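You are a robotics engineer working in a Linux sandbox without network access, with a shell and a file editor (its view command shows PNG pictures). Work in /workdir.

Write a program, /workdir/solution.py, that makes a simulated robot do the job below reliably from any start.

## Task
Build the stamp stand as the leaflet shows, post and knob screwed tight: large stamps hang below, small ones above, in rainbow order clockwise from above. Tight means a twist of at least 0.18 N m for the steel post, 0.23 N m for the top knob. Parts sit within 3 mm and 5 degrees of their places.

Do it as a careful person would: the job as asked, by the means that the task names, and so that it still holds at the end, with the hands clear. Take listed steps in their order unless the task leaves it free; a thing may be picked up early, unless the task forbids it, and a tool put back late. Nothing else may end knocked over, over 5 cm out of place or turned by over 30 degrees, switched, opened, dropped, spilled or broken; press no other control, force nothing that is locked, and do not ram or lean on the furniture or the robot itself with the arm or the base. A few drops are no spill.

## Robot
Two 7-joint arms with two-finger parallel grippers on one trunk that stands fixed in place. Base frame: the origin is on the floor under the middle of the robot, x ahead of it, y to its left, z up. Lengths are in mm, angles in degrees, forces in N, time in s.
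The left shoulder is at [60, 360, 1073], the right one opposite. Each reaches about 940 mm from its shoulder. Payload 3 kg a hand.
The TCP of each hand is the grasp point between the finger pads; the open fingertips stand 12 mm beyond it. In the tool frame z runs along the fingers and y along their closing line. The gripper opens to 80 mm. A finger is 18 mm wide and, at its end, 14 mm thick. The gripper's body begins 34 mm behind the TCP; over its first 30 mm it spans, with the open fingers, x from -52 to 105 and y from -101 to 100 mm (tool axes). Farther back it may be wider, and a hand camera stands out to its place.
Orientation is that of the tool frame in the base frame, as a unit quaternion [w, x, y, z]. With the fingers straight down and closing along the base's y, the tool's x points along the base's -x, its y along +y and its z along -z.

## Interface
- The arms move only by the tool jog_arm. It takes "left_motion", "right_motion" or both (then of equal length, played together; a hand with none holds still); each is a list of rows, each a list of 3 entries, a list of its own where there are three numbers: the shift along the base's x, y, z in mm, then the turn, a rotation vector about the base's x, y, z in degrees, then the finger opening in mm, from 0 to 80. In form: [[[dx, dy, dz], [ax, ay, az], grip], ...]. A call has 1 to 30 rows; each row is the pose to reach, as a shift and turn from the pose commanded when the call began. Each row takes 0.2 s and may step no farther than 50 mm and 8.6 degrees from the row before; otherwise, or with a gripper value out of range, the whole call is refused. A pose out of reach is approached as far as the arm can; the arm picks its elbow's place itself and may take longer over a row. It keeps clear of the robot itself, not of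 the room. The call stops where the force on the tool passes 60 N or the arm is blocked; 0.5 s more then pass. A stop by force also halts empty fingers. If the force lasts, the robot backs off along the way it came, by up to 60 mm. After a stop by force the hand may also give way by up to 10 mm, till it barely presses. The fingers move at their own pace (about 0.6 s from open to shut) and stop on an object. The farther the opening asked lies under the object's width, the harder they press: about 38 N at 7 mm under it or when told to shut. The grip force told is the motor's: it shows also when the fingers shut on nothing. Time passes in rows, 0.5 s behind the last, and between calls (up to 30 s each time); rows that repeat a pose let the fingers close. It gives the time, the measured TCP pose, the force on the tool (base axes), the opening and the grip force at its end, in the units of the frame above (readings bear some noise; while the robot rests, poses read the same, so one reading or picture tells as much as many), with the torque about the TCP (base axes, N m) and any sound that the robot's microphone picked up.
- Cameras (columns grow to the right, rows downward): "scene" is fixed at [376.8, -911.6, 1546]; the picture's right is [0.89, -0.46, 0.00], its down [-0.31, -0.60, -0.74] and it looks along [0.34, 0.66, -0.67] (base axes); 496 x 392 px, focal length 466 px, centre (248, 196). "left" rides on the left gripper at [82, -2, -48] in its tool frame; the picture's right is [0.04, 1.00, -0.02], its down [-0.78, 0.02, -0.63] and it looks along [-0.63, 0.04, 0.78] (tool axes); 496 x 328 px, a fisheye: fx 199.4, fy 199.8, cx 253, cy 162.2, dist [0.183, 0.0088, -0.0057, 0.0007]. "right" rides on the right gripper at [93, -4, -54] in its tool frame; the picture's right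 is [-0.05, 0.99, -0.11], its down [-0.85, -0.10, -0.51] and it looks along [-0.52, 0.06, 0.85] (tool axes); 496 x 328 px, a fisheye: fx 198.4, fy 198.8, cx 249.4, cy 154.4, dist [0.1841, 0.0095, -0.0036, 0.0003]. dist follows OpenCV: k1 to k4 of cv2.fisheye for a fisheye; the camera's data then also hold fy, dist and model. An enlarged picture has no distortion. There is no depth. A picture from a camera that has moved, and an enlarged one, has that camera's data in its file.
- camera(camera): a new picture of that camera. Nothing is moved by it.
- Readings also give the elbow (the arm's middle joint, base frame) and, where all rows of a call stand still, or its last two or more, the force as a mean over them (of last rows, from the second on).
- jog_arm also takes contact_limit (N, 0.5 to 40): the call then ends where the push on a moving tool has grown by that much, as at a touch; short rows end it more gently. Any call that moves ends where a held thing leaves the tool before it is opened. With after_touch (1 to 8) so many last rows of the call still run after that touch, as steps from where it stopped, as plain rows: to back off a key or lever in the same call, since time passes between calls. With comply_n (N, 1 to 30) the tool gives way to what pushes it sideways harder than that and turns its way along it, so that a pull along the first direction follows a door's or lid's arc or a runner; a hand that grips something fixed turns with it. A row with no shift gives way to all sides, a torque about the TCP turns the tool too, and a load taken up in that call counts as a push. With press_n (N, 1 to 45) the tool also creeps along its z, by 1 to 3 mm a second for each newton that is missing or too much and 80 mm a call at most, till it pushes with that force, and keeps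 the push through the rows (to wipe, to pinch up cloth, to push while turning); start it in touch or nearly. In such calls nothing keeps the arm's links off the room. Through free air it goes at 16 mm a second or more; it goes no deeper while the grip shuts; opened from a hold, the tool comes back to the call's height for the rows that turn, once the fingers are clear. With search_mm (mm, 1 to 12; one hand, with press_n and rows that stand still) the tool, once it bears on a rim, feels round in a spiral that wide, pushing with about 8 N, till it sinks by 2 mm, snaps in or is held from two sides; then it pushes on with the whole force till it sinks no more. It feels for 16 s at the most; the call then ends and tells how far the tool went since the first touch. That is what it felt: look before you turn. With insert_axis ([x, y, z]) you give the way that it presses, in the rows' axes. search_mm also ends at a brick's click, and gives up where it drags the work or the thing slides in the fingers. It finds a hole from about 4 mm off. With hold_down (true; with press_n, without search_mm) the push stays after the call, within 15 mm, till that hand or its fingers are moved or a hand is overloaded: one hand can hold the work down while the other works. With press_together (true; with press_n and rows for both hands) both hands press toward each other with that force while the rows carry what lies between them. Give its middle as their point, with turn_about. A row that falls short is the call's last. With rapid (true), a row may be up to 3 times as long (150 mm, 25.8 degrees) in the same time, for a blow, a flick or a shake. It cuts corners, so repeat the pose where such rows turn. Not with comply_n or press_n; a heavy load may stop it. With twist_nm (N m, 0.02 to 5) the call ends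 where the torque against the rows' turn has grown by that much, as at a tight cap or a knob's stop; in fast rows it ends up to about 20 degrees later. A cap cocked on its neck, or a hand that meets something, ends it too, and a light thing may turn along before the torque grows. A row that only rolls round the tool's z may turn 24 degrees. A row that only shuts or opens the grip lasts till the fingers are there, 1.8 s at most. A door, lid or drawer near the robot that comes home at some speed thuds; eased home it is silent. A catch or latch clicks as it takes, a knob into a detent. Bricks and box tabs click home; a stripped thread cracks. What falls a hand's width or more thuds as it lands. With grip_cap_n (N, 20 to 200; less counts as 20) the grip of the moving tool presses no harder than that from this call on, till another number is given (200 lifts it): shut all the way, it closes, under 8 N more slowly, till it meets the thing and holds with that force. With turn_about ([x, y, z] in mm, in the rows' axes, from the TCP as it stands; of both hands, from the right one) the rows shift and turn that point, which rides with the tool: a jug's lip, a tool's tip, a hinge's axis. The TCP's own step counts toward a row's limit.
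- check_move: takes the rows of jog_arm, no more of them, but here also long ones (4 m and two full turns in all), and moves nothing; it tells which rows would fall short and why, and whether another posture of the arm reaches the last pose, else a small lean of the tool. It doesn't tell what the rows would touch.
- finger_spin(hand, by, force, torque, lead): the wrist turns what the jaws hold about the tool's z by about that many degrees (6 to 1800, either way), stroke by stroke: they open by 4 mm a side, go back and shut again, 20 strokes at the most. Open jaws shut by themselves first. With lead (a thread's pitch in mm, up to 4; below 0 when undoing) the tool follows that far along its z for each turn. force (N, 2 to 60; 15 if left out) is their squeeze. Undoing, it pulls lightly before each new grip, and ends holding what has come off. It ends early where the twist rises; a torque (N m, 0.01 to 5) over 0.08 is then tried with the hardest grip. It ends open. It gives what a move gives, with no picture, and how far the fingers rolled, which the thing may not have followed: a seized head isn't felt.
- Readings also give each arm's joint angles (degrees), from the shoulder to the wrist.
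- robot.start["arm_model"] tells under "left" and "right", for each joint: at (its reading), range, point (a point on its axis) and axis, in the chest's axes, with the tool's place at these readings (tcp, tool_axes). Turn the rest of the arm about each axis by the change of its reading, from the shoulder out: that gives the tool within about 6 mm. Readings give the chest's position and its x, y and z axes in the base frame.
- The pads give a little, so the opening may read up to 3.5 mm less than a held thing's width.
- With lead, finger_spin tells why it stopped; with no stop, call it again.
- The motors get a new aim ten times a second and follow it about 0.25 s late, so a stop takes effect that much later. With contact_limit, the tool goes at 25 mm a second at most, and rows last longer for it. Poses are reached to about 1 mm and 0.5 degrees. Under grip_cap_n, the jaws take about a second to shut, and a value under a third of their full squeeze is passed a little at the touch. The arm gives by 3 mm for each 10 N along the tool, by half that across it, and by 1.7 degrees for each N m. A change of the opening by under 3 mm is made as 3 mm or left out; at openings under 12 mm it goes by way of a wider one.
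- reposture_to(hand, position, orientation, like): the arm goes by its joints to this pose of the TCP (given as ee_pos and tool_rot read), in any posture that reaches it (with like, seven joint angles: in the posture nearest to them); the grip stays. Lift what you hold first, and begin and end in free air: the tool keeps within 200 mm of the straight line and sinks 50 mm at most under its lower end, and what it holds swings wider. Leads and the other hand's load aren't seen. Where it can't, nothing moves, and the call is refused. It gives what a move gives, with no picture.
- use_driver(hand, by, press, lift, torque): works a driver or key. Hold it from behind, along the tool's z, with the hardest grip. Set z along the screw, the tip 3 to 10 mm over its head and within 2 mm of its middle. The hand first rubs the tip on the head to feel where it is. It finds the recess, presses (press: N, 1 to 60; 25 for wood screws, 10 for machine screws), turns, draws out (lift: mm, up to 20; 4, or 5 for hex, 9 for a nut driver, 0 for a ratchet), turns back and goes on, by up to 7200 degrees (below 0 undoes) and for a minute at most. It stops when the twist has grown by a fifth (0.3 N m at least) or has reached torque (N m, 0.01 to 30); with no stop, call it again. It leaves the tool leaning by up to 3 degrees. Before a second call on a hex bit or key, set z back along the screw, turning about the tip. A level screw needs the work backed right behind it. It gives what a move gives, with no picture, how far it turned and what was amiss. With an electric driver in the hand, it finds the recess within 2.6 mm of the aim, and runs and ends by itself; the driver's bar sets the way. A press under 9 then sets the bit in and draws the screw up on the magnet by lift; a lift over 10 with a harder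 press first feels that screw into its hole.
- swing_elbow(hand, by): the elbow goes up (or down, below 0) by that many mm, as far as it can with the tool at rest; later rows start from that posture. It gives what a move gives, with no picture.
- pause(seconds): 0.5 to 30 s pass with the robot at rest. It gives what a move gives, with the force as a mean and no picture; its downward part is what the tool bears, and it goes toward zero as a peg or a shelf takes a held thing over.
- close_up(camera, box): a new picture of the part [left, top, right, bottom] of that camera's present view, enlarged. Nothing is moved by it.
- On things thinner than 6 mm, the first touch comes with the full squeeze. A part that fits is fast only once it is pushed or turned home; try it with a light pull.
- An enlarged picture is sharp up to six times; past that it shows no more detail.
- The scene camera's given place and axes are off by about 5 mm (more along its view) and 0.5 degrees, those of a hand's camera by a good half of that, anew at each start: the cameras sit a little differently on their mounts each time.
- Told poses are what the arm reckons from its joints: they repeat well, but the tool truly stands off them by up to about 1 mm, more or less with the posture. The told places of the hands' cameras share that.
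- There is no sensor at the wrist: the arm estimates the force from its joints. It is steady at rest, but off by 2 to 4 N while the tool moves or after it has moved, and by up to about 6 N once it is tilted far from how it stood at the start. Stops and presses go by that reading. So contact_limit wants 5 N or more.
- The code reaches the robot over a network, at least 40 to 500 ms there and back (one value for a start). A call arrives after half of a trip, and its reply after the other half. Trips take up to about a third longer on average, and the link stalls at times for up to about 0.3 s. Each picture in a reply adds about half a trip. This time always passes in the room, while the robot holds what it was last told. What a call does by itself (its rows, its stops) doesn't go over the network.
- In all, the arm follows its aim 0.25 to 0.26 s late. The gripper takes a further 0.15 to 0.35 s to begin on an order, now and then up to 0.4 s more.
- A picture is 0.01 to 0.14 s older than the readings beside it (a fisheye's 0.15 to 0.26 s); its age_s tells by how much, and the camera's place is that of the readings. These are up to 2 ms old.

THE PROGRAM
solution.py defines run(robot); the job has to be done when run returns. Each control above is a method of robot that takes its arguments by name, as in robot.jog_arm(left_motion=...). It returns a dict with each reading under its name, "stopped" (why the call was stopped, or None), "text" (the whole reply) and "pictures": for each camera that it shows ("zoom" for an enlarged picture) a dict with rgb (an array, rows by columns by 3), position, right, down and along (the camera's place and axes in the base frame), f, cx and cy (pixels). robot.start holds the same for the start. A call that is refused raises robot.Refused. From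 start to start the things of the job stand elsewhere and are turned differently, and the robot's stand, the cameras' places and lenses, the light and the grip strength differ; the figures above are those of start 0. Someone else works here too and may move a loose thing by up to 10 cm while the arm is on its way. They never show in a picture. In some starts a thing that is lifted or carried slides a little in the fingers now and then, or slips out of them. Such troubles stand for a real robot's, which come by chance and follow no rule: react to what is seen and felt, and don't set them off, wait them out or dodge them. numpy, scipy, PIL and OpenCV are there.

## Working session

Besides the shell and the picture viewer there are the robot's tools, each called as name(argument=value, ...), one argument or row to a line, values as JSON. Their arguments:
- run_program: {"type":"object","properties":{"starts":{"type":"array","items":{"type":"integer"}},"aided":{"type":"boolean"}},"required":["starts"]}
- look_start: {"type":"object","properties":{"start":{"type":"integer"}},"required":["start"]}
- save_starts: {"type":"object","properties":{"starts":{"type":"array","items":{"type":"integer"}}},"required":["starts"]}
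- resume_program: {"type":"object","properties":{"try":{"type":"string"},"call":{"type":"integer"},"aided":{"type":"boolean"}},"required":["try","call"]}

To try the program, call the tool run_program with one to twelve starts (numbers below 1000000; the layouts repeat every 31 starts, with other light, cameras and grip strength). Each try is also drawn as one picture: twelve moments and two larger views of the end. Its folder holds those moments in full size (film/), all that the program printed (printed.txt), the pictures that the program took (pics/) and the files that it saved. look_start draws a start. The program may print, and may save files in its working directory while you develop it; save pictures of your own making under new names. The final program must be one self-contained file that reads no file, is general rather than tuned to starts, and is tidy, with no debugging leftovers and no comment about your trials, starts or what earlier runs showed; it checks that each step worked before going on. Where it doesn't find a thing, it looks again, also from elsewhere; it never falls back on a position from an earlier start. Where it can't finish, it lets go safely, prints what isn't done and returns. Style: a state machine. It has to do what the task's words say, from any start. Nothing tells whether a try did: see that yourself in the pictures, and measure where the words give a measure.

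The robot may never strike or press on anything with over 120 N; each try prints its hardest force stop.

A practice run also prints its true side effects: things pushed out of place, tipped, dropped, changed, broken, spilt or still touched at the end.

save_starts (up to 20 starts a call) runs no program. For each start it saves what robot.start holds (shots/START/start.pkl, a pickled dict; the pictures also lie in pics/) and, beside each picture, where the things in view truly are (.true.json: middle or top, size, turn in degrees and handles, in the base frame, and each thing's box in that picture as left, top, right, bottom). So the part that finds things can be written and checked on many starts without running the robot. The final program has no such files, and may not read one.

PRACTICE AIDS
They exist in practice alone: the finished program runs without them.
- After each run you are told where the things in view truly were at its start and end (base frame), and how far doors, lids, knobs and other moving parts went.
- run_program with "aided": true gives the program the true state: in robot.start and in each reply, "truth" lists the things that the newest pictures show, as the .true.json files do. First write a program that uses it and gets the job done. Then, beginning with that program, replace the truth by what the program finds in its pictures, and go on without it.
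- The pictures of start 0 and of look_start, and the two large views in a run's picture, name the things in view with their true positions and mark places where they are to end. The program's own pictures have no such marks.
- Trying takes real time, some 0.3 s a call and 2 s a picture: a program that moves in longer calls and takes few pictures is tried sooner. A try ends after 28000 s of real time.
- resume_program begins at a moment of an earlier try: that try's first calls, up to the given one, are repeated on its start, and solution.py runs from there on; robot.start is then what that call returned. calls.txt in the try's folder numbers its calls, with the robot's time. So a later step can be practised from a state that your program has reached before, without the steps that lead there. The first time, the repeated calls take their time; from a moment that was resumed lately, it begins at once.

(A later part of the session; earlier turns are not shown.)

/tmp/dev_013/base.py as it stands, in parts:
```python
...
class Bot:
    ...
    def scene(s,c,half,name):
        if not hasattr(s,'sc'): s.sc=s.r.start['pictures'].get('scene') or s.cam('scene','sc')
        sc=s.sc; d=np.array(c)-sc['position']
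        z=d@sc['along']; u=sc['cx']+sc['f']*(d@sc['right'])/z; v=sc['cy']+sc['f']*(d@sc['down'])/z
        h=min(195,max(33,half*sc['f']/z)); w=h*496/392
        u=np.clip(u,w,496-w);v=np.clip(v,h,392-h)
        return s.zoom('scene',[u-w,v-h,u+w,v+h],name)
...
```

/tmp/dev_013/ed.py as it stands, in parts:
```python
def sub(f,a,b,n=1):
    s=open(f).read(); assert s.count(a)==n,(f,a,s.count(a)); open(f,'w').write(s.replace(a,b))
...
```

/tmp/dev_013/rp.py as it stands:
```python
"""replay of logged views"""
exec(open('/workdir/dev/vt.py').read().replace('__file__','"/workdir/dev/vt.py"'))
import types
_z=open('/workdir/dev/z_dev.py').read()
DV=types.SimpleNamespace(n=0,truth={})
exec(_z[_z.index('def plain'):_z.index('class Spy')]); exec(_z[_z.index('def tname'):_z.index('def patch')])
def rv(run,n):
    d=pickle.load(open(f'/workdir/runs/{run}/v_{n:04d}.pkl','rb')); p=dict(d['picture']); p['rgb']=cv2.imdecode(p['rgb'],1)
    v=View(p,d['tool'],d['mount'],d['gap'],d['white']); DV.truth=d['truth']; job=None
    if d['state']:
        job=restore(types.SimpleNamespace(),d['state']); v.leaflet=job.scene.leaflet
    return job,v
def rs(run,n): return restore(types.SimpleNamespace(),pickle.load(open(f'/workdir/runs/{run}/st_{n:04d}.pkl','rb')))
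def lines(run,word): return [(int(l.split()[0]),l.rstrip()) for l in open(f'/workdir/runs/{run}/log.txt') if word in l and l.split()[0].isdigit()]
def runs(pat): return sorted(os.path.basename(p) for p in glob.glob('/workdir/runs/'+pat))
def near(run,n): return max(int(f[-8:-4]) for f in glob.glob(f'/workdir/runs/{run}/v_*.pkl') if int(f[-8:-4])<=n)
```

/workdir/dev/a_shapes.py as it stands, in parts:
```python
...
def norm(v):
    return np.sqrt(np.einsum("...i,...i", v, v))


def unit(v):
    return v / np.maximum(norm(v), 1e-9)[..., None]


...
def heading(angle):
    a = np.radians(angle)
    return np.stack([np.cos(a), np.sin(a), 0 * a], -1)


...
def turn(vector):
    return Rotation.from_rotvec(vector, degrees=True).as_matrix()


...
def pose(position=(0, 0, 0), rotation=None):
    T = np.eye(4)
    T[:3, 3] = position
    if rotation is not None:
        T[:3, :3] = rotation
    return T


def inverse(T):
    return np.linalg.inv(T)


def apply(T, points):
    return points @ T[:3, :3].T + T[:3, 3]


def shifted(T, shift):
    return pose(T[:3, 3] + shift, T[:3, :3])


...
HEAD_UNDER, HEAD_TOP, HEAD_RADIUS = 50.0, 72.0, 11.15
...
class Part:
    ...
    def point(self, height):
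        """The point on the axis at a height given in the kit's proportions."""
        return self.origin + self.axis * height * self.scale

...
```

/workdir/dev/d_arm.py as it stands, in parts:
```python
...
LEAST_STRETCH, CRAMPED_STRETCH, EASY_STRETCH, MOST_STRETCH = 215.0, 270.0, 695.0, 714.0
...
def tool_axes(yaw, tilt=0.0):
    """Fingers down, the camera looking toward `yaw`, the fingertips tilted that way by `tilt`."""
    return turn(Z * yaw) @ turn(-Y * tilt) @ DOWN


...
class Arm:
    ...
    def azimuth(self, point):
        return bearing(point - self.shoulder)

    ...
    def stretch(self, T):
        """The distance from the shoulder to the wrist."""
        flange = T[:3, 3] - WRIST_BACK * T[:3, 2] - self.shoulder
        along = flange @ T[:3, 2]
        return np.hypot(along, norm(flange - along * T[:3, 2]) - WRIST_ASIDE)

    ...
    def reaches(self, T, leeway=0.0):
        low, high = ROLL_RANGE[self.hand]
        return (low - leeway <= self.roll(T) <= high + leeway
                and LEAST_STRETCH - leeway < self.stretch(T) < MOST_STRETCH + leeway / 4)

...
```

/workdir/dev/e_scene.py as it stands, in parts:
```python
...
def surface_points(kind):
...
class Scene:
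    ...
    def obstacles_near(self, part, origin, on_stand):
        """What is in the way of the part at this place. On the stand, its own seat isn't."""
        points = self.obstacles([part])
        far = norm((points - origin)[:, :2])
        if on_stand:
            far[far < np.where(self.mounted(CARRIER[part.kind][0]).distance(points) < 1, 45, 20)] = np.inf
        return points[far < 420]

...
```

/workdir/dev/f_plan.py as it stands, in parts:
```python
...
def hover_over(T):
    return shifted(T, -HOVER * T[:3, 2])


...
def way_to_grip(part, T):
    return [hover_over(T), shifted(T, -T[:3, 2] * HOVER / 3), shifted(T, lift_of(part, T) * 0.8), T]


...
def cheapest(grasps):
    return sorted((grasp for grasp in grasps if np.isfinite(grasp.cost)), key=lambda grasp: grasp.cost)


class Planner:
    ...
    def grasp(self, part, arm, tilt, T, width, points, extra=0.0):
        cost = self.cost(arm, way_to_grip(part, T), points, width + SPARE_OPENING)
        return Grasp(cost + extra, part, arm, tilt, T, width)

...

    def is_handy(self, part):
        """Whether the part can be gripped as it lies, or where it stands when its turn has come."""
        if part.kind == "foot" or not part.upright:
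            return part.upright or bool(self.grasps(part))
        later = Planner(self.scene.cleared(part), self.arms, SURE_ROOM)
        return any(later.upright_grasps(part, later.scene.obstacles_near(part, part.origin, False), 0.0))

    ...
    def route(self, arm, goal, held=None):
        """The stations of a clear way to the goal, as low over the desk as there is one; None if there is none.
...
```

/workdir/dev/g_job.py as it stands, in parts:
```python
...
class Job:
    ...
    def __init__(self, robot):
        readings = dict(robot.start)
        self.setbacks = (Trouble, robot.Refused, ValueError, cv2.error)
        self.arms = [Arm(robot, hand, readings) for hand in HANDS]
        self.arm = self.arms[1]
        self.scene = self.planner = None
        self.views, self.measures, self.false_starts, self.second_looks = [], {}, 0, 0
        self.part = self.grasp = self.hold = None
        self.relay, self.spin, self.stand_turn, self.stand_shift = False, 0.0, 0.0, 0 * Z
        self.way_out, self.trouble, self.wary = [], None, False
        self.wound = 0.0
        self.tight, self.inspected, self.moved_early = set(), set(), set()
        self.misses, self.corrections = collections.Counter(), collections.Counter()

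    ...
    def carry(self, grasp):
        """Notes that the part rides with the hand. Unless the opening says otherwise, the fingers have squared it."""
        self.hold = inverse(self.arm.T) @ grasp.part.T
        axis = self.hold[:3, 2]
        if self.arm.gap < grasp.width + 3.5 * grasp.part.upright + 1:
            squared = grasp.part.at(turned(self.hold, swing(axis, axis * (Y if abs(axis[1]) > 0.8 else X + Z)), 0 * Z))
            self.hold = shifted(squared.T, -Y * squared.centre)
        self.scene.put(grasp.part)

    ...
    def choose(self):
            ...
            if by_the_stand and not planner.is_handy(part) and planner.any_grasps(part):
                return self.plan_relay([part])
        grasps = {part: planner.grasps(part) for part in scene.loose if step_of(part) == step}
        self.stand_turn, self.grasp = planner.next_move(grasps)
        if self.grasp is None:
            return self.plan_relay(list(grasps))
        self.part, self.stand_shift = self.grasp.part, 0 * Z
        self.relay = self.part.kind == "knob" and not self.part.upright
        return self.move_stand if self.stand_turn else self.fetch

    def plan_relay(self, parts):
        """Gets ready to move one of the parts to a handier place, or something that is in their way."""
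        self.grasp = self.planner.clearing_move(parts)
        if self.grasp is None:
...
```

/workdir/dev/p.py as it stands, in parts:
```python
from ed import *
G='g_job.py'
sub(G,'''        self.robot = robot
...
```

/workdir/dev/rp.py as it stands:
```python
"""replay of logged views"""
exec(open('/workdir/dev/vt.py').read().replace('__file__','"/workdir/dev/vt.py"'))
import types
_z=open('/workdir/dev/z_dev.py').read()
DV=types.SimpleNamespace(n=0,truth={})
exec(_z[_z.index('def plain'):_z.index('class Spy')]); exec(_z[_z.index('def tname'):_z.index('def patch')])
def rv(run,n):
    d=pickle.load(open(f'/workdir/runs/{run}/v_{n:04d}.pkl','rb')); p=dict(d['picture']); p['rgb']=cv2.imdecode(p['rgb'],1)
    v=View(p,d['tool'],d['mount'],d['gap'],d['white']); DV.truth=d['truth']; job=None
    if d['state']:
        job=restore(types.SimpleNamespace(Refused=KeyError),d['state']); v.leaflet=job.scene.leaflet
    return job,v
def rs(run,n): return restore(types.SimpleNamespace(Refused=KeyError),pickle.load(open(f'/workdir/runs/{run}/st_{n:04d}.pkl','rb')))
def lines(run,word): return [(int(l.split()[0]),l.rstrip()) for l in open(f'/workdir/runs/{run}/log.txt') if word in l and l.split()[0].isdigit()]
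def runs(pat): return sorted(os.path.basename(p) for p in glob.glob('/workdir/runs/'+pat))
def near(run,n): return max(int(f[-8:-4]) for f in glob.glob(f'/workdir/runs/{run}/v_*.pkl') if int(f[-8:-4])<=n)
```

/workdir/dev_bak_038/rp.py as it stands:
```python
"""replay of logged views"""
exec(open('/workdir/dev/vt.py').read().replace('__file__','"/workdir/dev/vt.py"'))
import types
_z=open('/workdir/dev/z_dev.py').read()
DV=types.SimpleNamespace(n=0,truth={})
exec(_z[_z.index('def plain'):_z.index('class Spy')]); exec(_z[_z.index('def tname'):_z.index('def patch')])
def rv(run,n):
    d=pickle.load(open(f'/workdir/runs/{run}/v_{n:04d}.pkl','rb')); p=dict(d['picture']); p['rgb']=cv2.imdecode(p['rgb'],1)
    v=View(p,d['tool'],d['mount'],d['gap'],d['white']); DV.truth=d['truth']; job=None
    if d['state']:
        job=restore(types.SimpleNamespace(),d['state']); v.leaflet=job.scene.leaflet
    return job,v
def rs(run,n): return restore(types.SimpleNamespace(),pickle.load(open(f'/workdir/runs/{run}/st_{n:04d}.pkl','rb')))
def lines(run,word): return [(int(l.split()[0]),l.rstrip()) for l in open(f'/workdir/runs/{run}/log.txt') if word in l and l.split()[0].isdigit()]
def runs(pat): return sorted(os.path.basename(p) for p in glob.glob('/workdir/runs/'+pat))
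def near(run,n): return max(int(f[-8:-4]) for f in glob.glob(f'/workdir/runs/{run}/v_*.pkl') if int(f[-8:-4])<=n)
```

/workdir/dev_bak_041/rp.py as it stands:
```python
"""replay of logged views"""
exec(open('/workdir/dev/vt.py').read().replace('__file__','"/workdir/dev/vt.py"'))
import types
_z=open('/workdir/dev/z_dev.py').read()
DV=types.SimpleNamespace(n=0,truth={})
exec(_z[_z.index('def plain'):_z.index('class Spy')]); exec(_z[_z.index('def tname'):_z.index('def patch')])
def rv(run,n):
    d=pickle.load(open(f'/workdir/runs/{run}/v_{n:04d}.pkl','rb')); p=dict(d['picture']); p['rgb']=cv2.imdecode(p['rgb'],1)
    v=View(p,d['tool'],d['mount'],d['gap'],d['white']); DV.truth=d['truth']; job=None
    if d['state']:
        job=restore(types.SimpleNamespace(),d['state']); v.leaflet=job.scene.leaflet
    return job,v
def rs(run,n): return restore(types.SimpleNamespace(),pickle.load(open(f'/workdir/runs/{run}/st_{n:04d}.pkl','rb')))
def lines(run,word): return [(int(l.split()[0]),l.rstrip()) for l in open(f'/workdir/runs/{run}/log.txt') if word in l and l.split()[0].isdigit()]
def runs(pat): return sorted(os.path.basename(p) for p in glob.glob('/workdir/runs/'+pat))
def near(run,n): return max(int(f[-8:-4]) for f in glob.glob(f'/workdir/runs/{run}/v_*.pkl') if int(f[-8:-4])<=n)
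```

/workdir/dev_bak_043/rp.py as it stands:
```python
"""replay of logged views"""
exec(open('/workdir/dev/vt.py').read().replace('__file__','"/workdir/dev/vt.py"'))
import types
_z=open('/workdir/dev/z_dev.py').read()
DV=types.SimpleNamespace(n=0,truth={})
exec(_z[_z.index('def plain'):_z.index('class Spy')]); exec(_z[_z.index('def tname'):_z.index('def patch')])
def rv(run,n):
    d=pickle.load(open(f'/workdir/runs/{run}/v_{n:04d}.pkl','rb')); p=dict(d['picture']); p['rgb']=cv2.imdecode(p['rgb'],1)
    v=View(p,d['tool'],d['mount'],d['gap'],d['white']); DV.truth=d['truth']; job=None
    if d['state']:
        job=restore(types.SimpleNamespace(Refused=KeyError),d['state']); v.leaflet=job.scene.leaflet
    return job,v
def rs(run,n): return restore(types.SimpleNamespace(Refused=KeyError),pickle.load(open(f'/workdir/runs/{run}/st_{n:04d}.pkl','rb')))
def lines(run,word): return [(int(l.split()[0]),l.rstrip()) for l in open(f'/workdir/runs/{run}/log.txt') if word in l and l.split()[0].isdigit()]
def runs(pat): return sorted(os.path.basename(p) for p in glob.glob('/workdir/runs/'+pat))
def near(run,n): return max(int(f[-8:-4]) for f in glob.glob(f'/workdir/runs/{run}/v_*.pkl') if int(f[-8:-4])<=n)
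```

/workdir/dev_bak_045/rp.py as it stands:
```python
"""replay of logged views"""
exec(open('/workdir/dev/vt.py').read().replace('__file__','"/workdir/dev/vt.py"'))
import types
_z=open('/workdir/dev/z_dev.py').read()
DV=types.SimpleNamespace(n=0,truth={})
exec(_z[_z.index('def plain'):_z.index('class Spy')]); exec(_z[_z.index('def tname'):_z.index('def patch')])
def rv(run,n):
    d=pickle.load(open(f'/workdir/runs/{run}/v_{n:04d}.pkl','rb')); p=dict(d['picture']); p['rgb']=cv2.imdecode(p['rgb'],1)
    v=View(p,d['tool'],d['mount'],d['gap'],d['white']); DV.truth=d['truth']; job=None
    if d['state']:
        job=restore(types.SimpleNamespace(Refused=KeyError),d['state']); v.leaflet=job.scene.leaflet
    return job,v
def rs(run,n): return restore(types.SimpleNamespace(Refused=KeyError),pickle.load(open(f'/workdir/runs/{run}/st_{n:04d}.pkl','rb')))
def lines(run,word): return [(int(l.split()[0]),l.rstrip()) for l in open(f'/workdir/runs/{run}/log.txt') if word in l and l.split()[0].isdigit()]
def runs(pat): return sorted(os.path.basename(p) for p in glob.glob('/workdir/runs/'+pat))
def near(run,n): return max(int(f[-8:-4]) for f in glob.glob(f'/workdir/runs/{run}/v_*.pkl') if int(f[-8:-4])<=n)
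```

View /tmp/m.png

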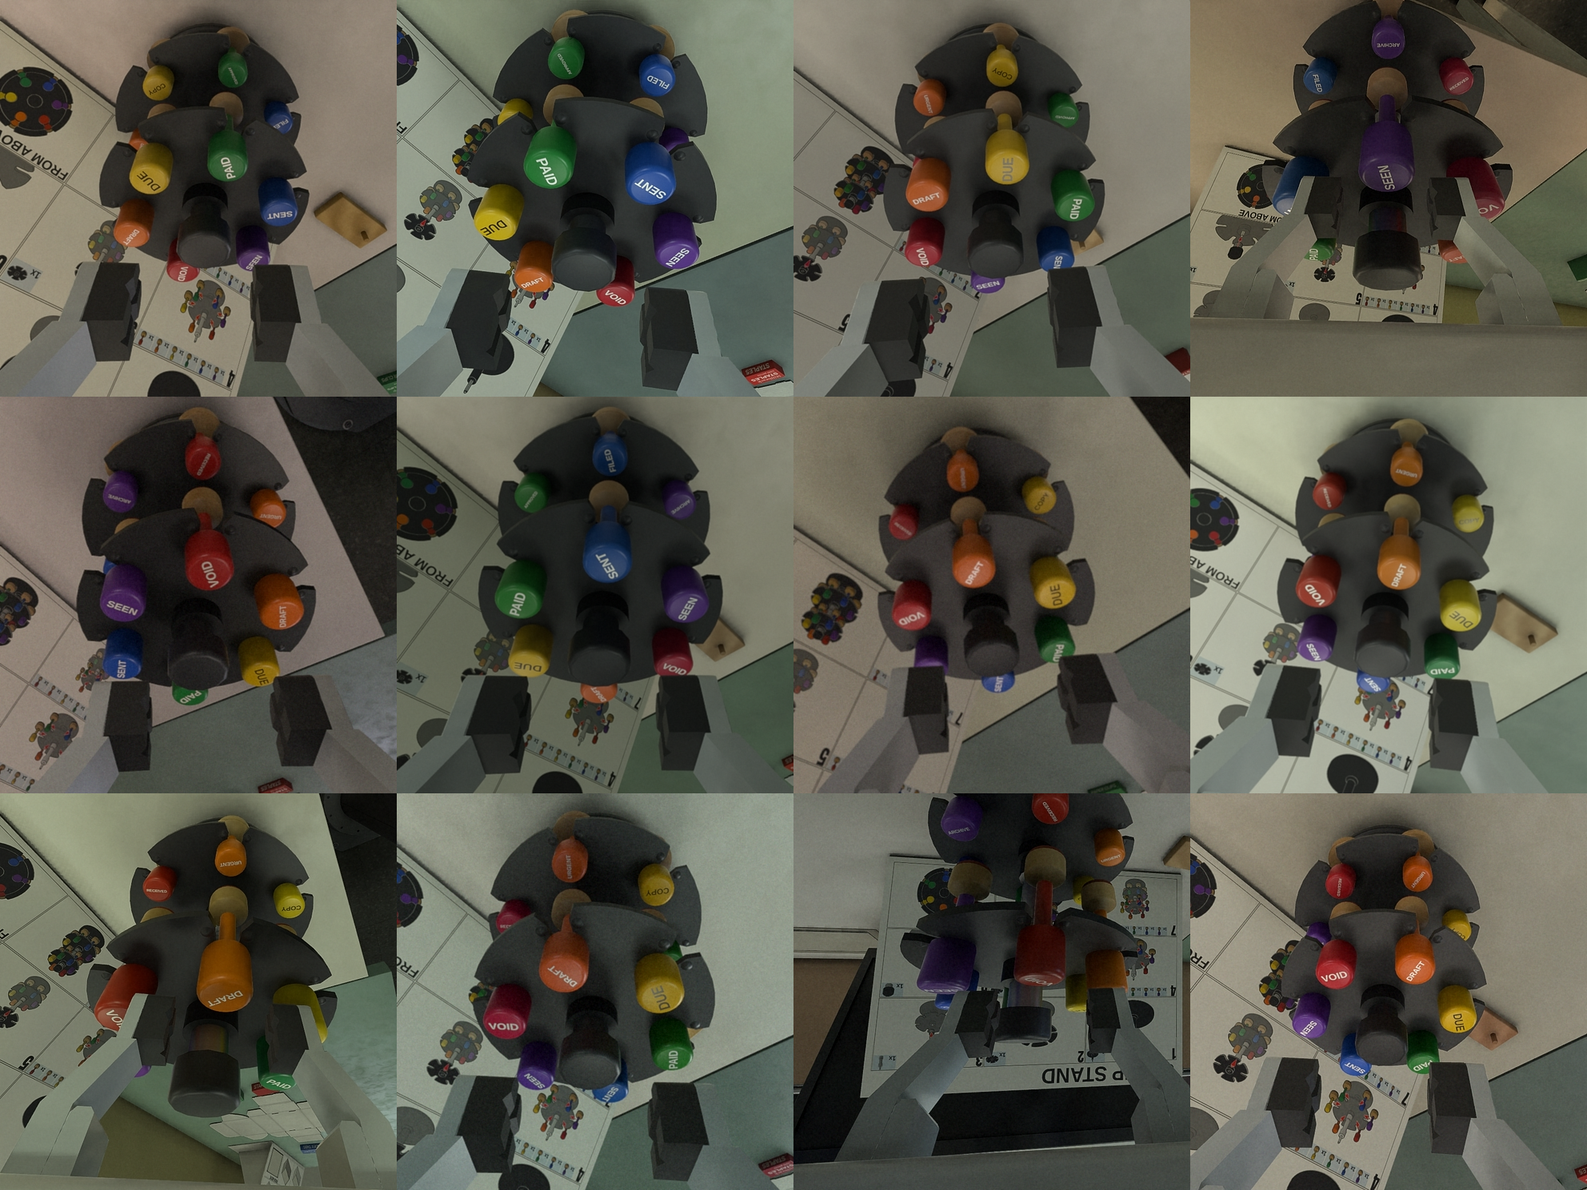

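```bash
cd /workdir; cp solution.py solution_045_good.py; rm -rf dev_bak_045; cp -r dev dev_bak_045; cd dev; sed -n 1,135p d_arm.py; sed -n 108,150p a_shapes.py
```

```text
# ---------------------------------------------------------------- the arms

DOWN = np.diag([-1.0, 1.0, -1.0])
WRIST_BACK, WRIST_ASIDE, LIMB_LENGTH, LIMB_RADIUS = 207.0, 88.0, 362.0, 60.0
# Counted from the wrist: toward the elbow, and to the left.
FOREARM_BALLS = ((0, 0), (0, 75), (70, 0), (70, 60), (140, 20), (210, 0), (280, 0))
LEAST_STRETCH, CRAMPED_STRETCH, EASY_STRETCH, MOST_STRETCH = 215.0, 270.0, 695.0, 714.0
STRAIN = {0.0: 40, LEAST_STRETCH: 9, CRAMPED_STRETCH: 3, 330.0: 0, 630.0: 0, EASY_STRETCH: 4, MOST_STRETCH: 9, 1400.0: 190}
ROLL_RANGE = {"left": (-185.0, 95.0), "right": (-95.0, 185.0)}
USUAL_POSTURE = (-38.0, 0.0, 145.0, 0.0, 72.0)
ROW_MM, ROW_DEGREES, MOST_ROWS, FULL_OPENING = 42.0, 8.0, 30, 80.0
WIDE_BOX = (95.0, 0.0, 405.0, 260.0)


class Trouble(Exception):
    """A move or a check didn't go as planned."""


class NoWay(Trouble):
    """A move wasn't made, since there is no clear way within reach."""


class Bump(Trouble):
    """A move through what should have been free air met something."""


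def tool_axes(yaw, tilt=0.0):
    """Fingers down, the camera looking toward `yaw`, the fingertips tilted that way by `tilt`."""
    return turn(Z * yaw) @ turn(-Y * tilt) @ DOWN


def eased(rows, ramp=3):
    """Shares of a way, row by row, that take about `rows` rows at full speed and begin and end gently."""
    if rows <= 0:
        return np.ones(1)
    for count in itertools.count(1):
        k = np.arange(1, count + 1)
        speeds = np.minimum(np.minimum(k, k[::-1]) / ramp, 1)
        if speeds.sum() >= rows:
            return np.cumsum(speeds) / speeds.sum()


class Arm:
    """One arm with its gripper and its camera."""

    def __init__(self, robot, hand, readings):
        self.robot, self.hand, self.readings = robot, hand, readings
        self.side = 1 if hand == "left" else -1
        self.shoulder = np.array(readings["chest position"]) + [60.0, 360.0 * self.side, 0.0]
        self.lens = robot.start["pictures"][hand]
        self.mount = inverse(self.T) @ camera_pose(self.lens)
        self.white = None
        self.opening, self.lost_hold = self.gap, False

    @property
    def T(self):
        w, *vector = self.readings[f"{self.hand}_tool_rot"]
        return pose(self.readings[f"{self.hand}_ee_pos"], Rotation.from_quat([*vector, w]).as_matrix())

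    @property
    def gap(self):
        return self.readings[f"{self.hand}_finger_gap"]

    @property
    def pressed(self):
        """Whether the hand is pushed by more than a part's weight and the reading's own error."""
        return norm(np.array(self.readings[f"{self.hand}_ft_force"])) > 12

    @property
    def twisted(self):
        return abs(self.readings[f"{self.hand}_joint angles"][2]) > 70

    def azimuth(self, point):
        return bearing(point - self.shoulder)

    def attitude(self, T):
        """The tool's lean (a rotation vector) and its yaw, counted the way that the wrist can roll."""
        return swing(-Z, T[:3, 2]), self.azimuth(T[:3, 3]) + self.roll(T)

    def roll(self, T):
        """How far the tool's yaw is from the direction in which the arm reaches out."""
        middle = sum(ROLL_RANGE[self.hand]) / 2
        yaw = np.degrees(np.arctan2(-T[1, 0] - T[0, 1], T[1, 1] - T[0, 0]))
        return middle + wrap(yaw - self.azimuth(T[:3, 3]) - middle)

    def stretch(self, T):
        """The distance from the shoulder to the wrist."""
        flange = T[:3, 3] - WRIST_BACK * T[:3, 2] - self.shoulder
        along = flange @ T[:3, 2]
        return np.hypot(along, norm(flange - along * T[:3, 2]) - WRIST_ASIDE)

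    def strain(self, *poses):
        """How awkward the worst of the poses is, with the arm either cramped or stretched."""
        return np.interp([self.stretch(T) for T in poses], list(STRAIN), list(STRAIN.values())).max()

    def uncramped(self, T):
        """The pose, leaned away from the shoulder as far as it takes for the arm not to be cramped."""
        while self.stretch(T) < CRAMPED_STRETCH:
            T = turned(T, heading(self.azimuth(T[:3, 3]) + 90), T[:3, 3] - 200 * Z)
        return T

    def with_detours(self, *stations):
        """The stations, with more of them where a move would pass too near the shoulder."""
        stations, k = list(stations), 1
        while k < min(len(stations), 12):
            start, end = stations[k - 1:k + 1]
            nearest = min(self.way(start, end, step=15.0, ramp=1), key=self.stretch)
            if self.stretch(nearest) + 5 < min(self.stretch(start), self.stretch(end), CRAMPED_STRETCH - 25):
                stations.insert(k, self.uncramped(nearest))
            else:
                k += 1
        return stations

    def forearm(self, T, swivels):
        """The middles of balls that fill wrist and forearm, with the elbow swung from the top by each swivel."""
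        axis = T[:3, 2]
        flange = T[:3, 3] - WRIST_BACK * axis
        bend = np.sqrt(max(0.0, LIMB_LENGTH ** 2 - self.stretch(T) ** 2 / 4))
        outward = heading(swivels)[:, :2] @ [Z, heading(self.azimuth(flange) + 90)]
        elbow = 0.6 * self.shoulder + 0.4 * flange + bend * outward
        aside = unit(elbow - flange - np.outer((elbow - flange) @ axis, axis))
        wrist = flange + WRIST_ASIDE * aside
        return wrist[:, None] + FOREARM_BALLS @ np.stack([unit(elbow - wrist), np.cross(axis, aside)], 1)

    def reaches(self, T, leeway=0.0):
        low, high = ROLL_RANGE[self.hand]
        return (low - leeway <= self.roll(T) <= high + leeway
                and LEAST_STRETCH - leeway < self.stretch(T) < MOST_STRETCH + leeway / 4)

    def way(self, start, end, step=ROW_MM, ramp=3):
        """The poses, row by row, of a straight move."""
        (lean, yaw), (end_lean, end_yaw) = self.attitude(start), self.attitude(end)
        shift, tilt, roll = end[:3, 3] - start[:3, 3], end_lean - lean, end_yaw - yaw
# The kit's proportions at scale 1; the scale itself is measured. A part is a stack of convex
# pieces round its z axis, each with a material and a profile of (radius, height) points.

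PLATE, HUB_TOP = 4.0, 16.0
SHOULDER, STUD_TOP, STUD_RADIUS = 81.3, 110.0, 3.95
HEAD_UNDER, HEAD_TOP, HEAD_RADIUS = 50.0, 72.0, 11.15
KNOB_UNDER, KNOB_TOP, KNOB_RADIUS = 14.8, 28.9, 15.7
SEAT_DEPTH, SLOT_HALF, MOUTH_DEPTH, MOUTH_HALF = 21.6, 5.9, 6.0, 10.1
THREAD_PITCH = 1.25
BLOCK_HEIGHT, BLOCK_TOP = 12.0, sheet_points(-28 * X - 30 * Y, 106 * X, 60 * Y, 9.0)
LEAFLET_WIDTH, LEAFLET_LENGTH, LEAFLET_LEAN = 410.0, 297.0, 30.0


def cylinder(radius, low, high):
    return [(radius, low), (radius, high)]


def stamp_pieces(r):
    return [("wood", [(r - 0.8, 0.0), (r, 3.0), (r, 14.2), (r - 1.5, 16.0), (5.0, 20.0)]),
            ("paint", cylinder(4.28, 20.0, HEAD_UNDER)),
            ("paint", [(9.7, HEAD_UNDER), (HEAD_RADIUS, 50.9), (HEAD_RADIUS, 70.3), (9.8, HEAD_TOP)])]


def disc_pieces(r):
    return [("black", cylinder(r, 0.0, PLATE)), ("black", cylinder(15.0, PLATE, HUB_TOP))]


STUD = ("steel", [(STUD_RADIUS, SHOULDER), (STUD_RADIUS, 107.0), (2.3, STUD_TOP)])
SHAPES = {
    "foot": [("black", [(67.2, 0.0), (68.0, 1.0), (68.0, 7.9), (66.0, 10.6), (14.0, 16.0)]),
             ("black", cylinder(10.9, 16.0, SHOULDER)),
             STUD],
    "post": [("steel", cylinder(12.3, 0.0, 17.6)),
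             ("steel", cylinder(8.9, 17.6, 61.5)),
             ("steel", cylinder(12.3, 61.5, SHOULDER)),
             STUD],
    "knob": [("light", cylinder(10.0, 0.0, KNOB_UNDER)),
             ("black", [(KNOB_RADIUS, KNOB_UNDER), (KNOB_RADIUS, 27.0), (14.8, KNOB_TOP)])],
    "large disc": disc_pieces(84.0),
    "small disc": disc_pieces(70.0),
    "large stamp": stamp_pieces(18.0),
    "small stamp": stamp_pieces(12.0),
}
```

```bash
cd /workdir/dev; sed -n 135,260p d_arm.py; cat > /tmp/a.py <<'E'
exec(open('/workdir/dev/rp.py').read())
job=rs('043_start25',282); sc=job.scene; pl=job.planner; arm=job.arms[1]
part=[p for p in sc.loose if str(p)=='large purple stamp'][0]
print(part.origin,part.scale,[ (str(p),(p.origin-part.origin)[:2]) for p in sc.loose if norm(p.origin-part.origin)<220])
pts=sc.obstacles_near(part,part.origin,False); own=apply(part.T,surface_points(part.kind)*part.scale)
head=part.point(HEAD_TOP-11); az=arm.azimuth(head); R=[]
for roll,tilt,psi,short in itertools.product(range(-10,50,10),range(25,60,5),(-105,-90,-75,-60,-45),(0,10,20,28)):
    A=tool_axes(az+roll,tilt)@turn(Z*psi)
    side=unit(A[:,1]*[1,1,0]); side*=np.sign(side@heading(az))
    T=pose(head-short*side,A)
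    way=[hover_over(T),shifted(T,-20*T[:3,2]),T]
    if not all(arm.reaches(W) for W in way): continue
    room=min(pl.room(arm,W,pts,80) for W in way); ro=min(pl.room(arm,W,own,80) for W in way)
    R.append((room,ro,roll,tilt,psi,short,np.degrees(np.arcsin(abs(A[2,1]))),arm.stretch(T),*apply(inverse(T),head)))
R=np.array(R); R=R[(R[:,0]>3)&(R[:,1]>2)]
np.set_printoptions(precision=0); print('room own roll tilt psi short slant stretch head-in-tool'); print(R[np.argsort(-R[:,0])][:40])
E
python3 /tmp/a.py
```

```text
        shift, tilt, roll = end[:3, 3] - start[:3, 3], end_lean - lean, end_yaw - yaw
        turning = max(abs(roll) + 0.6 * norm(tilt), 1.2 * norm(tilt))
        shares = eased(max(norm(shift) / step, turning / ROW_DEGREES), ramp)
        return [pose(start[:3, 3] + k * shift, turn(lean + k * tilt) @ tool_axes(yaw + k * roll)) for k in shares]

    def rows(self, start, poses):
        """The poses as rows of a jog. Turns past half a circle go on the way that they began."""
        rows, vector = [], np.zeros(3)
        for T in poses:
            short = turn_vector(T[:3, :3] @ start[:3, :3].T)
            long = short - 360 * unit(short)
            vector = long if norm(long - vector) < norm(short - vector) else short
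            rows.append([(T[:3, 3] - start[:3, 3]).tolist(), vector.tolist(), float(min(self.opening, FULL_OPENING))])
        return rows

    def call(self, control, **arguments):
        reply = getattr(self.robot, control)(**arguments)
        self.readings.update(reply)
        return reply

    def play(self, poses, **options):
        """Runs through the poses, one to a row. Returns why the move was stopped, if it was."""
        for first in range(0, len(poses), MOST_ROWS):
            rows = self.rows(poses[first - 1] if first else self.T, poses[first:first + MOST_ROWS])
            reply = self.call("jog_arm", **{f"{self.hand}_motion": rows}, **options)
            if reply["stopped"]:
                self.lost_hold |= "left the tool" in reply["stopped"]
                return reply["stopped"]
        return None

    def through(self, stations, step=ROW_MM, ramp=2):
        stations = (self.T, *stations)
        return [T for a, b in zip(stations, stations[1:]) for T in self.way(a, b, step, ramp)]

    def can_go(self, *stations):
        """Whether the robot itself finds the way through the stations within reach."""
        poses = self.through(stations)
        poses = poses[::-int(np.ceil(len(poses) / MOST_ROWS))][::-1]
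        reply = self.robot.check_move(**{f"{self.hand}_motion": self.rows(self.T, poses)})
        return "every row is in reach" in reply["text"]

    def move(self, *stations, step=ROW_MM):
        """Goes through the stations in straight lines, through free air. If it meets something, it draws back."""
        start, goal, poses = self.T, stations[-1], self.through(stations, step)
        stopped = self.play(poses)
        if not (stopped or self.pressed or self.is_at(goal)) and self.is_at(goal, 20.0):
            stopped = self.play(self.through([goal], step))
        if self.lost_hold and stopped:
            raise Trouble(f"the {self.hand} hand lost its hold")
        if stopped or self.pressed and not self.is_at(goal):
            gaps = [norm((T - self.T)[:3, 3]) for T in poses]
            behind = [T for T, gap in zip(poses[:np.argmin(gaps)], gaps) if gap > 30]
            self.play(self.through([start, *behind][-1:], 10.0))
            raise Bump(f"the {self.hand} arm met something on its way")
        if not self.is_at(goal):
            raise Trouble(f"the {self.hand} arm fell short")

    def creep(self, *stations, step=5.0, limit=10.0):
        """Goes slowly through the stations. Returns whether it was stopped by a touch on the way."""
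        stopped = self.play(self.through(stations, step, ramp=1), contact_limit=limit)
        if self.lost_hold:
            raise Trouble(f"the {self.hand} hand lost its hold")
        return bool(stopped)

    def is_at(self, T, tolerance=4.0):
        return are_close(self.T, T, tolerance, tolerance)

    def unwind(self):
        """Brings the arm back into its usual posture, with the fingers down. It needs free air all round."""
        position = self.T[:3, 3]
        orientation = np.roll(Rotation.from_matrix(tool_axes(0.0)).as_quat(), 1)
        with contextlib.suppress(self.robot.Refused):
            self.call("reposture_to", hand=self.hand, position=position.tolist(), orientation=orientation.tolist(),
                      like=[float(self.azimuth(position)), *USUAL_POSTURE, float(self.azimuth(position))])

    def grip(self, opening):
        self.opening = opening
        self.play([self.T])
        self.lost_hold = False

    def picture(self, box=WIDE_BOX):
        return self.robot.close_up(camera=self.hand, box=[float(edge) for edge in box])["pictures"]["zoom"]

    def box_around(self, point, radius):
        """The part of the fisheye picture that shows a ball of this radius."""
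        centre = apply(inverse(self.T @ self.mount), point)
        across = unit(np.cross(Y, centre))
        down = np.cross(unit(centre), across)
        rim = centre + radius * np.array([across, -across, down, -down])
        angle = np.radians(angle_between(rim, Z))[:, None]
        spread = angle * (1 + sum(k * angle ** (2 * n + 2) for n, k in enumerate(self.lens["dist"])))
        pixels = [self.lens["cx"], self.lens["cy"]] + self.lens["f"] * spread * unit(rim[:, :2])
        size = np.array(self.lens["rgb"].shape[1::-1])
        return np.r_[np.clip(pixels.min(0), 0, size - 60), np.clip(pixels.max(0), 60, size)]

    def look(self, point=None, radius=None):
        """An enlarged view of the ball round a point, or a wide view."""
        self.call("pause", seconds=0.5)
        picture = self.picture() if point is None else self.picture(self.box_around(point, radius))
        if self.white is None:
            self.white = white_of(picture)
        return View(picture, self.T, self.mount, self.gap, self.white)
[ 958.54 -270.79  757.39] 0.9586271294954544 [('large purple stamp', array([0., 0.])), ('small red stamp', array([-45.2 , -79.56])), ('small purple stamp', array([-180.25,    5.75]))]
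room own roll tilt psi short slant stretch head-in-tool
[[  6.   3.  30.  35. -90.  28.  35. 713.  -0. -23.  16.]
 [  6.   6.  30.  40. -90.  28.  40. 707.   0. -21.  18.]]
```

```bash
cd /workdir/dev; cat > /tmp/a.py <<'E'
exec(open('/workdir/dev/rp.py').read())
job=rs('043_start25',282); sc=job.scene; pl=job.planner; arm=job.arms[1]
part=[p for p in sc.loose if str(p)=='large purple stamp'][0]
np.set_printoptions(precision=0)
for dx in (0,-3):
  part.T=shifted(part.T,X*dx)
  pts=sc.obstacles_near(part,part.origin,False); own=apply(part.T,surface_points(part.kind)*part.scale)
  head=part.point(HEAD_TOP-11); az=arm.azimuth(head); R=[]
  for roll,tilt,psi,dy,dz in itertools.product(range(10,45,5),range(30,60,4),(-105,-90,-75,-60),(0,8,16,23),(0,4,8)):
    A=tool_axes(az+roll,tilt)@turn(Z*psi)
    T=pose(head-dy*A[:,1]*np.sign(A[:,1]@heading(az))-dz*A[:,2],A)
    way=[hover_over(T),shifted(T,-20*T[:3,2]),T]
    if not all(arm.reaches(W) for W in way): continue
    room=min(pl.room(arm,W,pts,80) for W in way); ro=min(pl.room(arm,W,own,80) for W in way)
    R.append((room,ro,roll,tilt,psi,np.degrees(np.arcsin(abs(A[2,1]))),arm.stretch(T),dy,dz))
  R=np.array(R); R=R[(R[:,0]>2.5)&(R[:,1]>2)]
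  print(dx,'room own roll tilt psi slant stretch dy dz'); print(R[np.argsort(-R[:,0])][:25])
E
python3 /tmp/a.py; W=150 ./lg 043_start25 280 300 | head -20; ls ../runs/043_start25/pics | tail -3
```

```text
0 room own roll tilt psi slant stretch dy dz
[[  5.   6.  30.  46. -75.  44. 714.   8.   8.]
 [  4.   8.  30.  42. -75.  40. 712.  16.   8.]
 [  4.   2.  30.  42. -75.  40. 708.  23.   8.]
 [  3.   2.  25.  38. -90.  38. 710.  23.   8.]
 [  3.   2.  30.  38. -75.  36. 712.  23.   8.]
 [  3.   2.  25.  42. -90.  42. 707.  23.   8.]]
-3 room own roll tilt psi slant stretch dy dz
[[  5.   2.  35.  38. -75.  36. 714.  23.   8.]
 [  4.   4.  30.  50. -75.  48. 712.   0.   8.]
 [  4.   6.  30.  46. -75.  44. 711.   8.   8.]
 [  3.   3.  30.  46. -75.  44. 714.   8.   4.]
 [  3.   5.  30.  42. -75.  40. 712.  16.   4.]
 [  3.   8.  30.  42. -75.  40. 709.  16.   8.]
 [  3.   2.  35.  42. -75.  40. 710.  23.   8.]]
 282 501 TROUBLE Trouble("the large purple stamp cant be gripped") 
 282 501 RECOVER large yellow stamp right
 284 502 CHOOSE large yellow stamp right
 284 502 plan turn 0 None cpu 0.0
 288 511 TROUBLE Trouble("the large purple stamp cant be gripped") 
 288 511 RECOVER large yellow stamp right
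 290 512 CHOOSE large yellow stamp right
 290 512 plan turn 0 None cpu 0.0
 294 522 TROUBLE Trouble("the large purple stamp cant be gripped") 
 294 522 RECOVER large yellow stamp right
 296 524 CHOOSE large yellow stamp right
 296 524 plan turn 0 None cpu 0.0
 300 532 TROUBLE Trouble("the large purple stamp cant be gripped") 
 300 532 RECOVER large yellow stamp right
457_zoom.png
461_zoom.json
461_zoom.png
```

View /workdir/runs/043_start25/film.png

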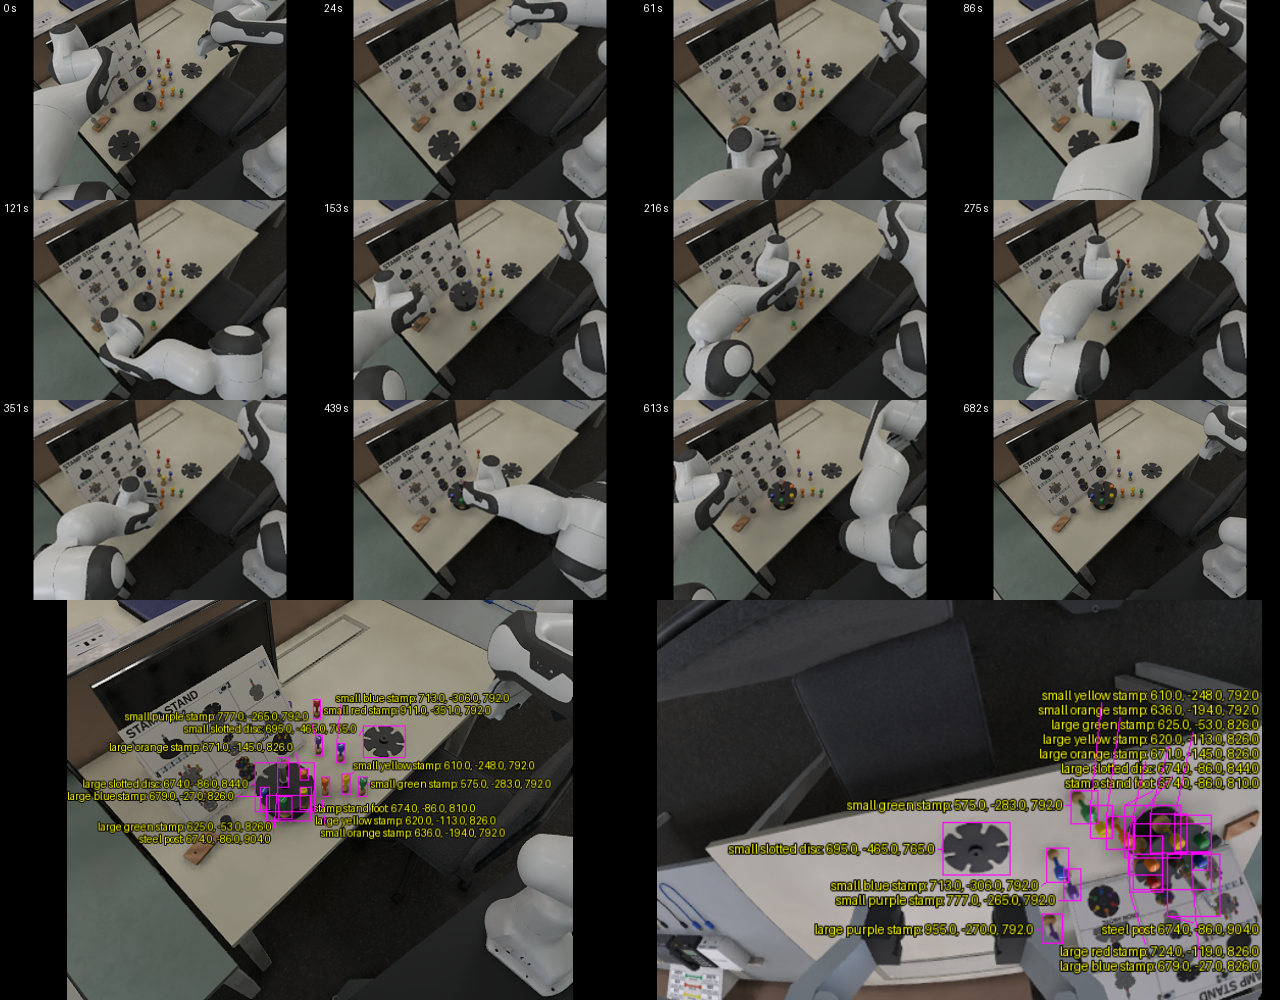

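```bash
cd /workdir/dev; cat > /tmp/e.py <<'E'
from ed import sub
sub('d_arm.py','''STRAIN = {0.0: 40, LEAST_STRETCH: 9, CRAMPED_STRETCH: 3, 330.0: 0, 630.0: 0, EASY_STRETCH: 4, MOST_STRETCH: 9, 1400.0: 190}
''','''STRAIN = {0.0: 40, LEAST_STRETCH: 9, CRAMPED_STRETCH: 3, 330.0: 0,
          630.0: 0, EASY_STRETCH: 4, MOST_STRETCH: 9, 1400.0: 190}
''')
sub('f_plan.py','''    def is_handy(self, part):''','''    def slanting_grasp(self, part):
        """The last resort for a standing stamp: its head from rim to rim, with the hand on edge. None if that fails."""
        points, head = self.scene.obstacles_near(part, part.origin, False), part.point((HEAD_UNDER + HEAD_TOP) / 2)
        found, rolls = [], (-105, -90, -75, 75, 90, 105) if part.colour and part.upright else ()
        for arm, yaw, tilt, roll in itertools.product(self.arms, range(-40, 41, 2), range(40, 53, 2), rolls):
            axes = tool_axes(arm.azimuth(head) + yaw, tilt) @ turn(Z * roll)
            for short in (0.0, 4.0, 7.0):
                T = pose(head - axes @ [0.0, np.copysign(short / 2, axes[2, 1]), short], axes)
                found.append(self.grasp(part, arm, tilt, T, 1.22 * part.grip_width, points, short / 2))
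        return next(iter(cheapest(found)), None)

    def is_handy(self, part):''')
sub('g_job.py','''                return self.move_stand
            self.second_looks += 1
''','''                return self.move_stand
            self.grasp = self.planner.slanting_grasp(parts[0])
        if self.grasp is None:
            self.second_looks += 1
''')
sub('g_job.py','''        if self.arm.gap < grasp.width + 3.5 * grasp.part.upright + 1:
''','''        if self.arm.gap < (grasp.part.grip_width + 3.5 if grasp.part.upright else grasp.width + 1):
''')
sub('g_job.py','''        arm = self.arm
        if not self.calibrated or self.scene.area is None:
''','''        arm = self.arm
        print(f"Recovering: {self.trouble}.")
        if not self.calibrated or self.scene.area is None:
''')
E
PYTHONPATH=. python3 /tmp/e.py; cat > /tmp/a.py <<'E'
exec(open('/workdir/dev/rp.py').read())
import time
for n in (282,290,296):
  job=rs('043_start25',n); sc=job.scene; pl=job.planner; arm=job.arms[1]
  part=[p for p in sc.loose if str(p)=='large purple stamp'][0]; T0=part.T
  for dx in (0,-3,2):
    part.T=shifted(T0,X*dx); t=time.time(); g=pl.slanting_grasp(part)
    pts=sc.obstacles_near(part,part.origin,False)
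    print(n,part.origin,'%.1fs'%(time.time()-t), g and (round(g.cost,1),g.tilt,apply(inverse(g.T),part.point(61)),round(arm.stretch(g.T)),np.array([pl.room(arm,T,pts,g.width+13) for T in way_to_grip(part,g.T)]), pl.route(arm,hover_over(g.T)) is not None))
E
python3 /tmp/a.py; grep -n "def measure_hold" -A26 c_find.py
```

```text
282 [ 958.54 -270.79  757.39] 1.0s None
282 [ 955.54 -270.79  757.39] 1.3s None
282 [ 960.54 -270.79  757.39] 0.9s None
290 [ 958.54 -270.79  757.39] 1.0s None
290 [ 955.54 -270.79  757.39] 1.3s None
290 [ 960.54 -270.79  757.39] 0.9s None
296 [ 956.03 -268.8   757.39] 1.3s None
296 [ 953.03 -268.8   757.39] 1.5s None
296 [ 958.03 -268.8   757.39] 1.1s None
334:def measure_hold(part, hold, view, others):
335-    """The pose of a held part in the tool frame, which may have slid or swung since it was gripped."""
336-    closing = view.tool[:3, 1]
337-    across = unit(np.cross(closing, Z))
338-    spin = [pivot((view.tool @ hold)[:3, 2])] * ("disc" in part.kind)
339-    best, to_beat = hold, GOOD_FIT
340-    guesses = [(0, 0, 0.04, 2.5, 0.06)]
341-    guesses += [(drop, swung, 0.08, 4.0, 0.03) for drop in (0, 6, 12, 18, 24) for swung in (0, 15, -15)]
342-    for drop, swung, play, reach, lead in guesses:
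343-        trial = part.at(shifted(turned(view.tool @ hold, closing * swung, view.tool[:3, 3]), -drop * Z))
344-        if spin:
345-            turn_to_slots(trial, [view])
346-        freedoms = [slide(Z), slide(closing), play * slide(across), pivot(closing), *spin]
347-        if fit([trial], [view], freedoms, others, reach) > to_beat:
348-            best, to_beat = inverse(view.tool) @ trial.T, trial.score + lead
349-        if trial.score > CLEAR_FIT:
350-            break
351-    return best
```

```bash
cd /workdir/dev; cmp ../solution.py ../solution_045_good.py && echo "solution.py is still the tested build"; cat > /tmp/a.py <<'E'
exec(open('/workdir/dev/rp.py').read())
np.set_printoptions(precision=1)
for n in (282,296):
  job=rs('043_start25',n); sc=job.scene; pl=job.planner; arm=job.arms[1]
  part=[p for p in sc.loose if str(p)=='large purple stamp'][0]
  pts=sc.obstacles_near(part,part.origin,False); head=part.point(61); R=[]
  for yaw,tilt,roll,short in itertools.product(range(16,41,2),range(40,53,2),(-90,-82,-75,-68,-60),(0,4,7)):
    axes=tool_axes(arm.azimuth(head)+yaw,tilt)@turn(Z*roll)
    T=pose(head-axes@[0,np.copysign(short/2,axes[2,1]),short],axes); way=way_to_grip(part,T)
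    if arm.stretch(T)<715: R.append((yaw,tilt,roll,short,arm.stretch(T),arm.stretch(way[2]),arm.roll(T),*[pl.room(arm,W,pts,39) for W in way]))
  R=np.array(R); print('yaw tilt roll short stretch stretch_lift armroll | hover mid lift at'); print(R[np.argsort(-R[:,[7,8,10]].min(1))][:10])
E
python3 /tmp/a.py
```

```text
solution.py is still the tested build
yaw tilt roll short stretch stretch_lift armroll | hover mid lift at
[[ 28.   48.  -75.    7.  713.8 707.4 103.2  30.    4.4   0.    4.4]
 [ 28.   48.  -82.    7.  714.  707.6 110.2  27.7   4.9   0.4   3.7]
 [ 26.   48.  -82.    7.  712.7 706.2 108.2  30.    3.1   0.    3.1]
 [ 28.   48.  -68.    7.  713.7 707.3  96.1  24.6   2.4   0.    2.4]
 [ 26.   46.  -82.    7.  714.1 707.9 108.2  27.2   2.3   0.    2.3]
 [ 26.   48.  -75.    7.  712.5 706.  101.2  28.7   2.3   0.    2.3]
 [ 28.   50.  -68.    7.  712.4 705.8  96.1  23.7   3.3   0.    2.2]
 [ 30.   50.  -68.    7.  713.8 707.3  98.2  29.1   5.5   0.6   1.9]
 [ 26.   46.  -75.    7.  714.  707.7 101.2  26.8   1.6   0.    1.6]
 [ 24.   48.  -82.    7.  711.5 704.9 106.2  28.8   1.2   0.    1.2]]
yaw tilt roll short stretch stretch_lift armroll | hover mid lift at
[[ 32.   48.  -75.    7.  714.7 708.6 107.2  28.4   6.    0.1   4.6]
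 [ 32.   48.  -68.    7.  714.6 708.4 100.2  30.    4.4   0.    4.2]
 [ 30.   48.  -75.    7.  713.1 706.8 105.2  30.    3.8   0.    3.2]
 [ 30.   46.  -75.    7.  714.6 708.6 105.2  30.    3.2   0.    3.2]
 [ 30.   46.  -82.    7.  714.8 708.7 112.2  27.2   3.5   0.    2.8]
 [ 30.   48.  -82.    7.  713.3 707.  112.2  26.3   3.8   0.    2.4]
 [ 32.   50.  -68.    7.  713.2 706.8 100.2  30.    5.3   0.    2.2]
 [ 28.   48.  -82.    7.  711.8 705.4 110.2  29.2   2.1   0.    2.1]
 [ 28.   48.  -82.    4.  714.8 708.3 110.1  27.7   2.1   0.    2.1]
 [ 30.   48.  -68.    7.  712.9 706.6  98.2  27.1   2.1   0.    2.1]]
```

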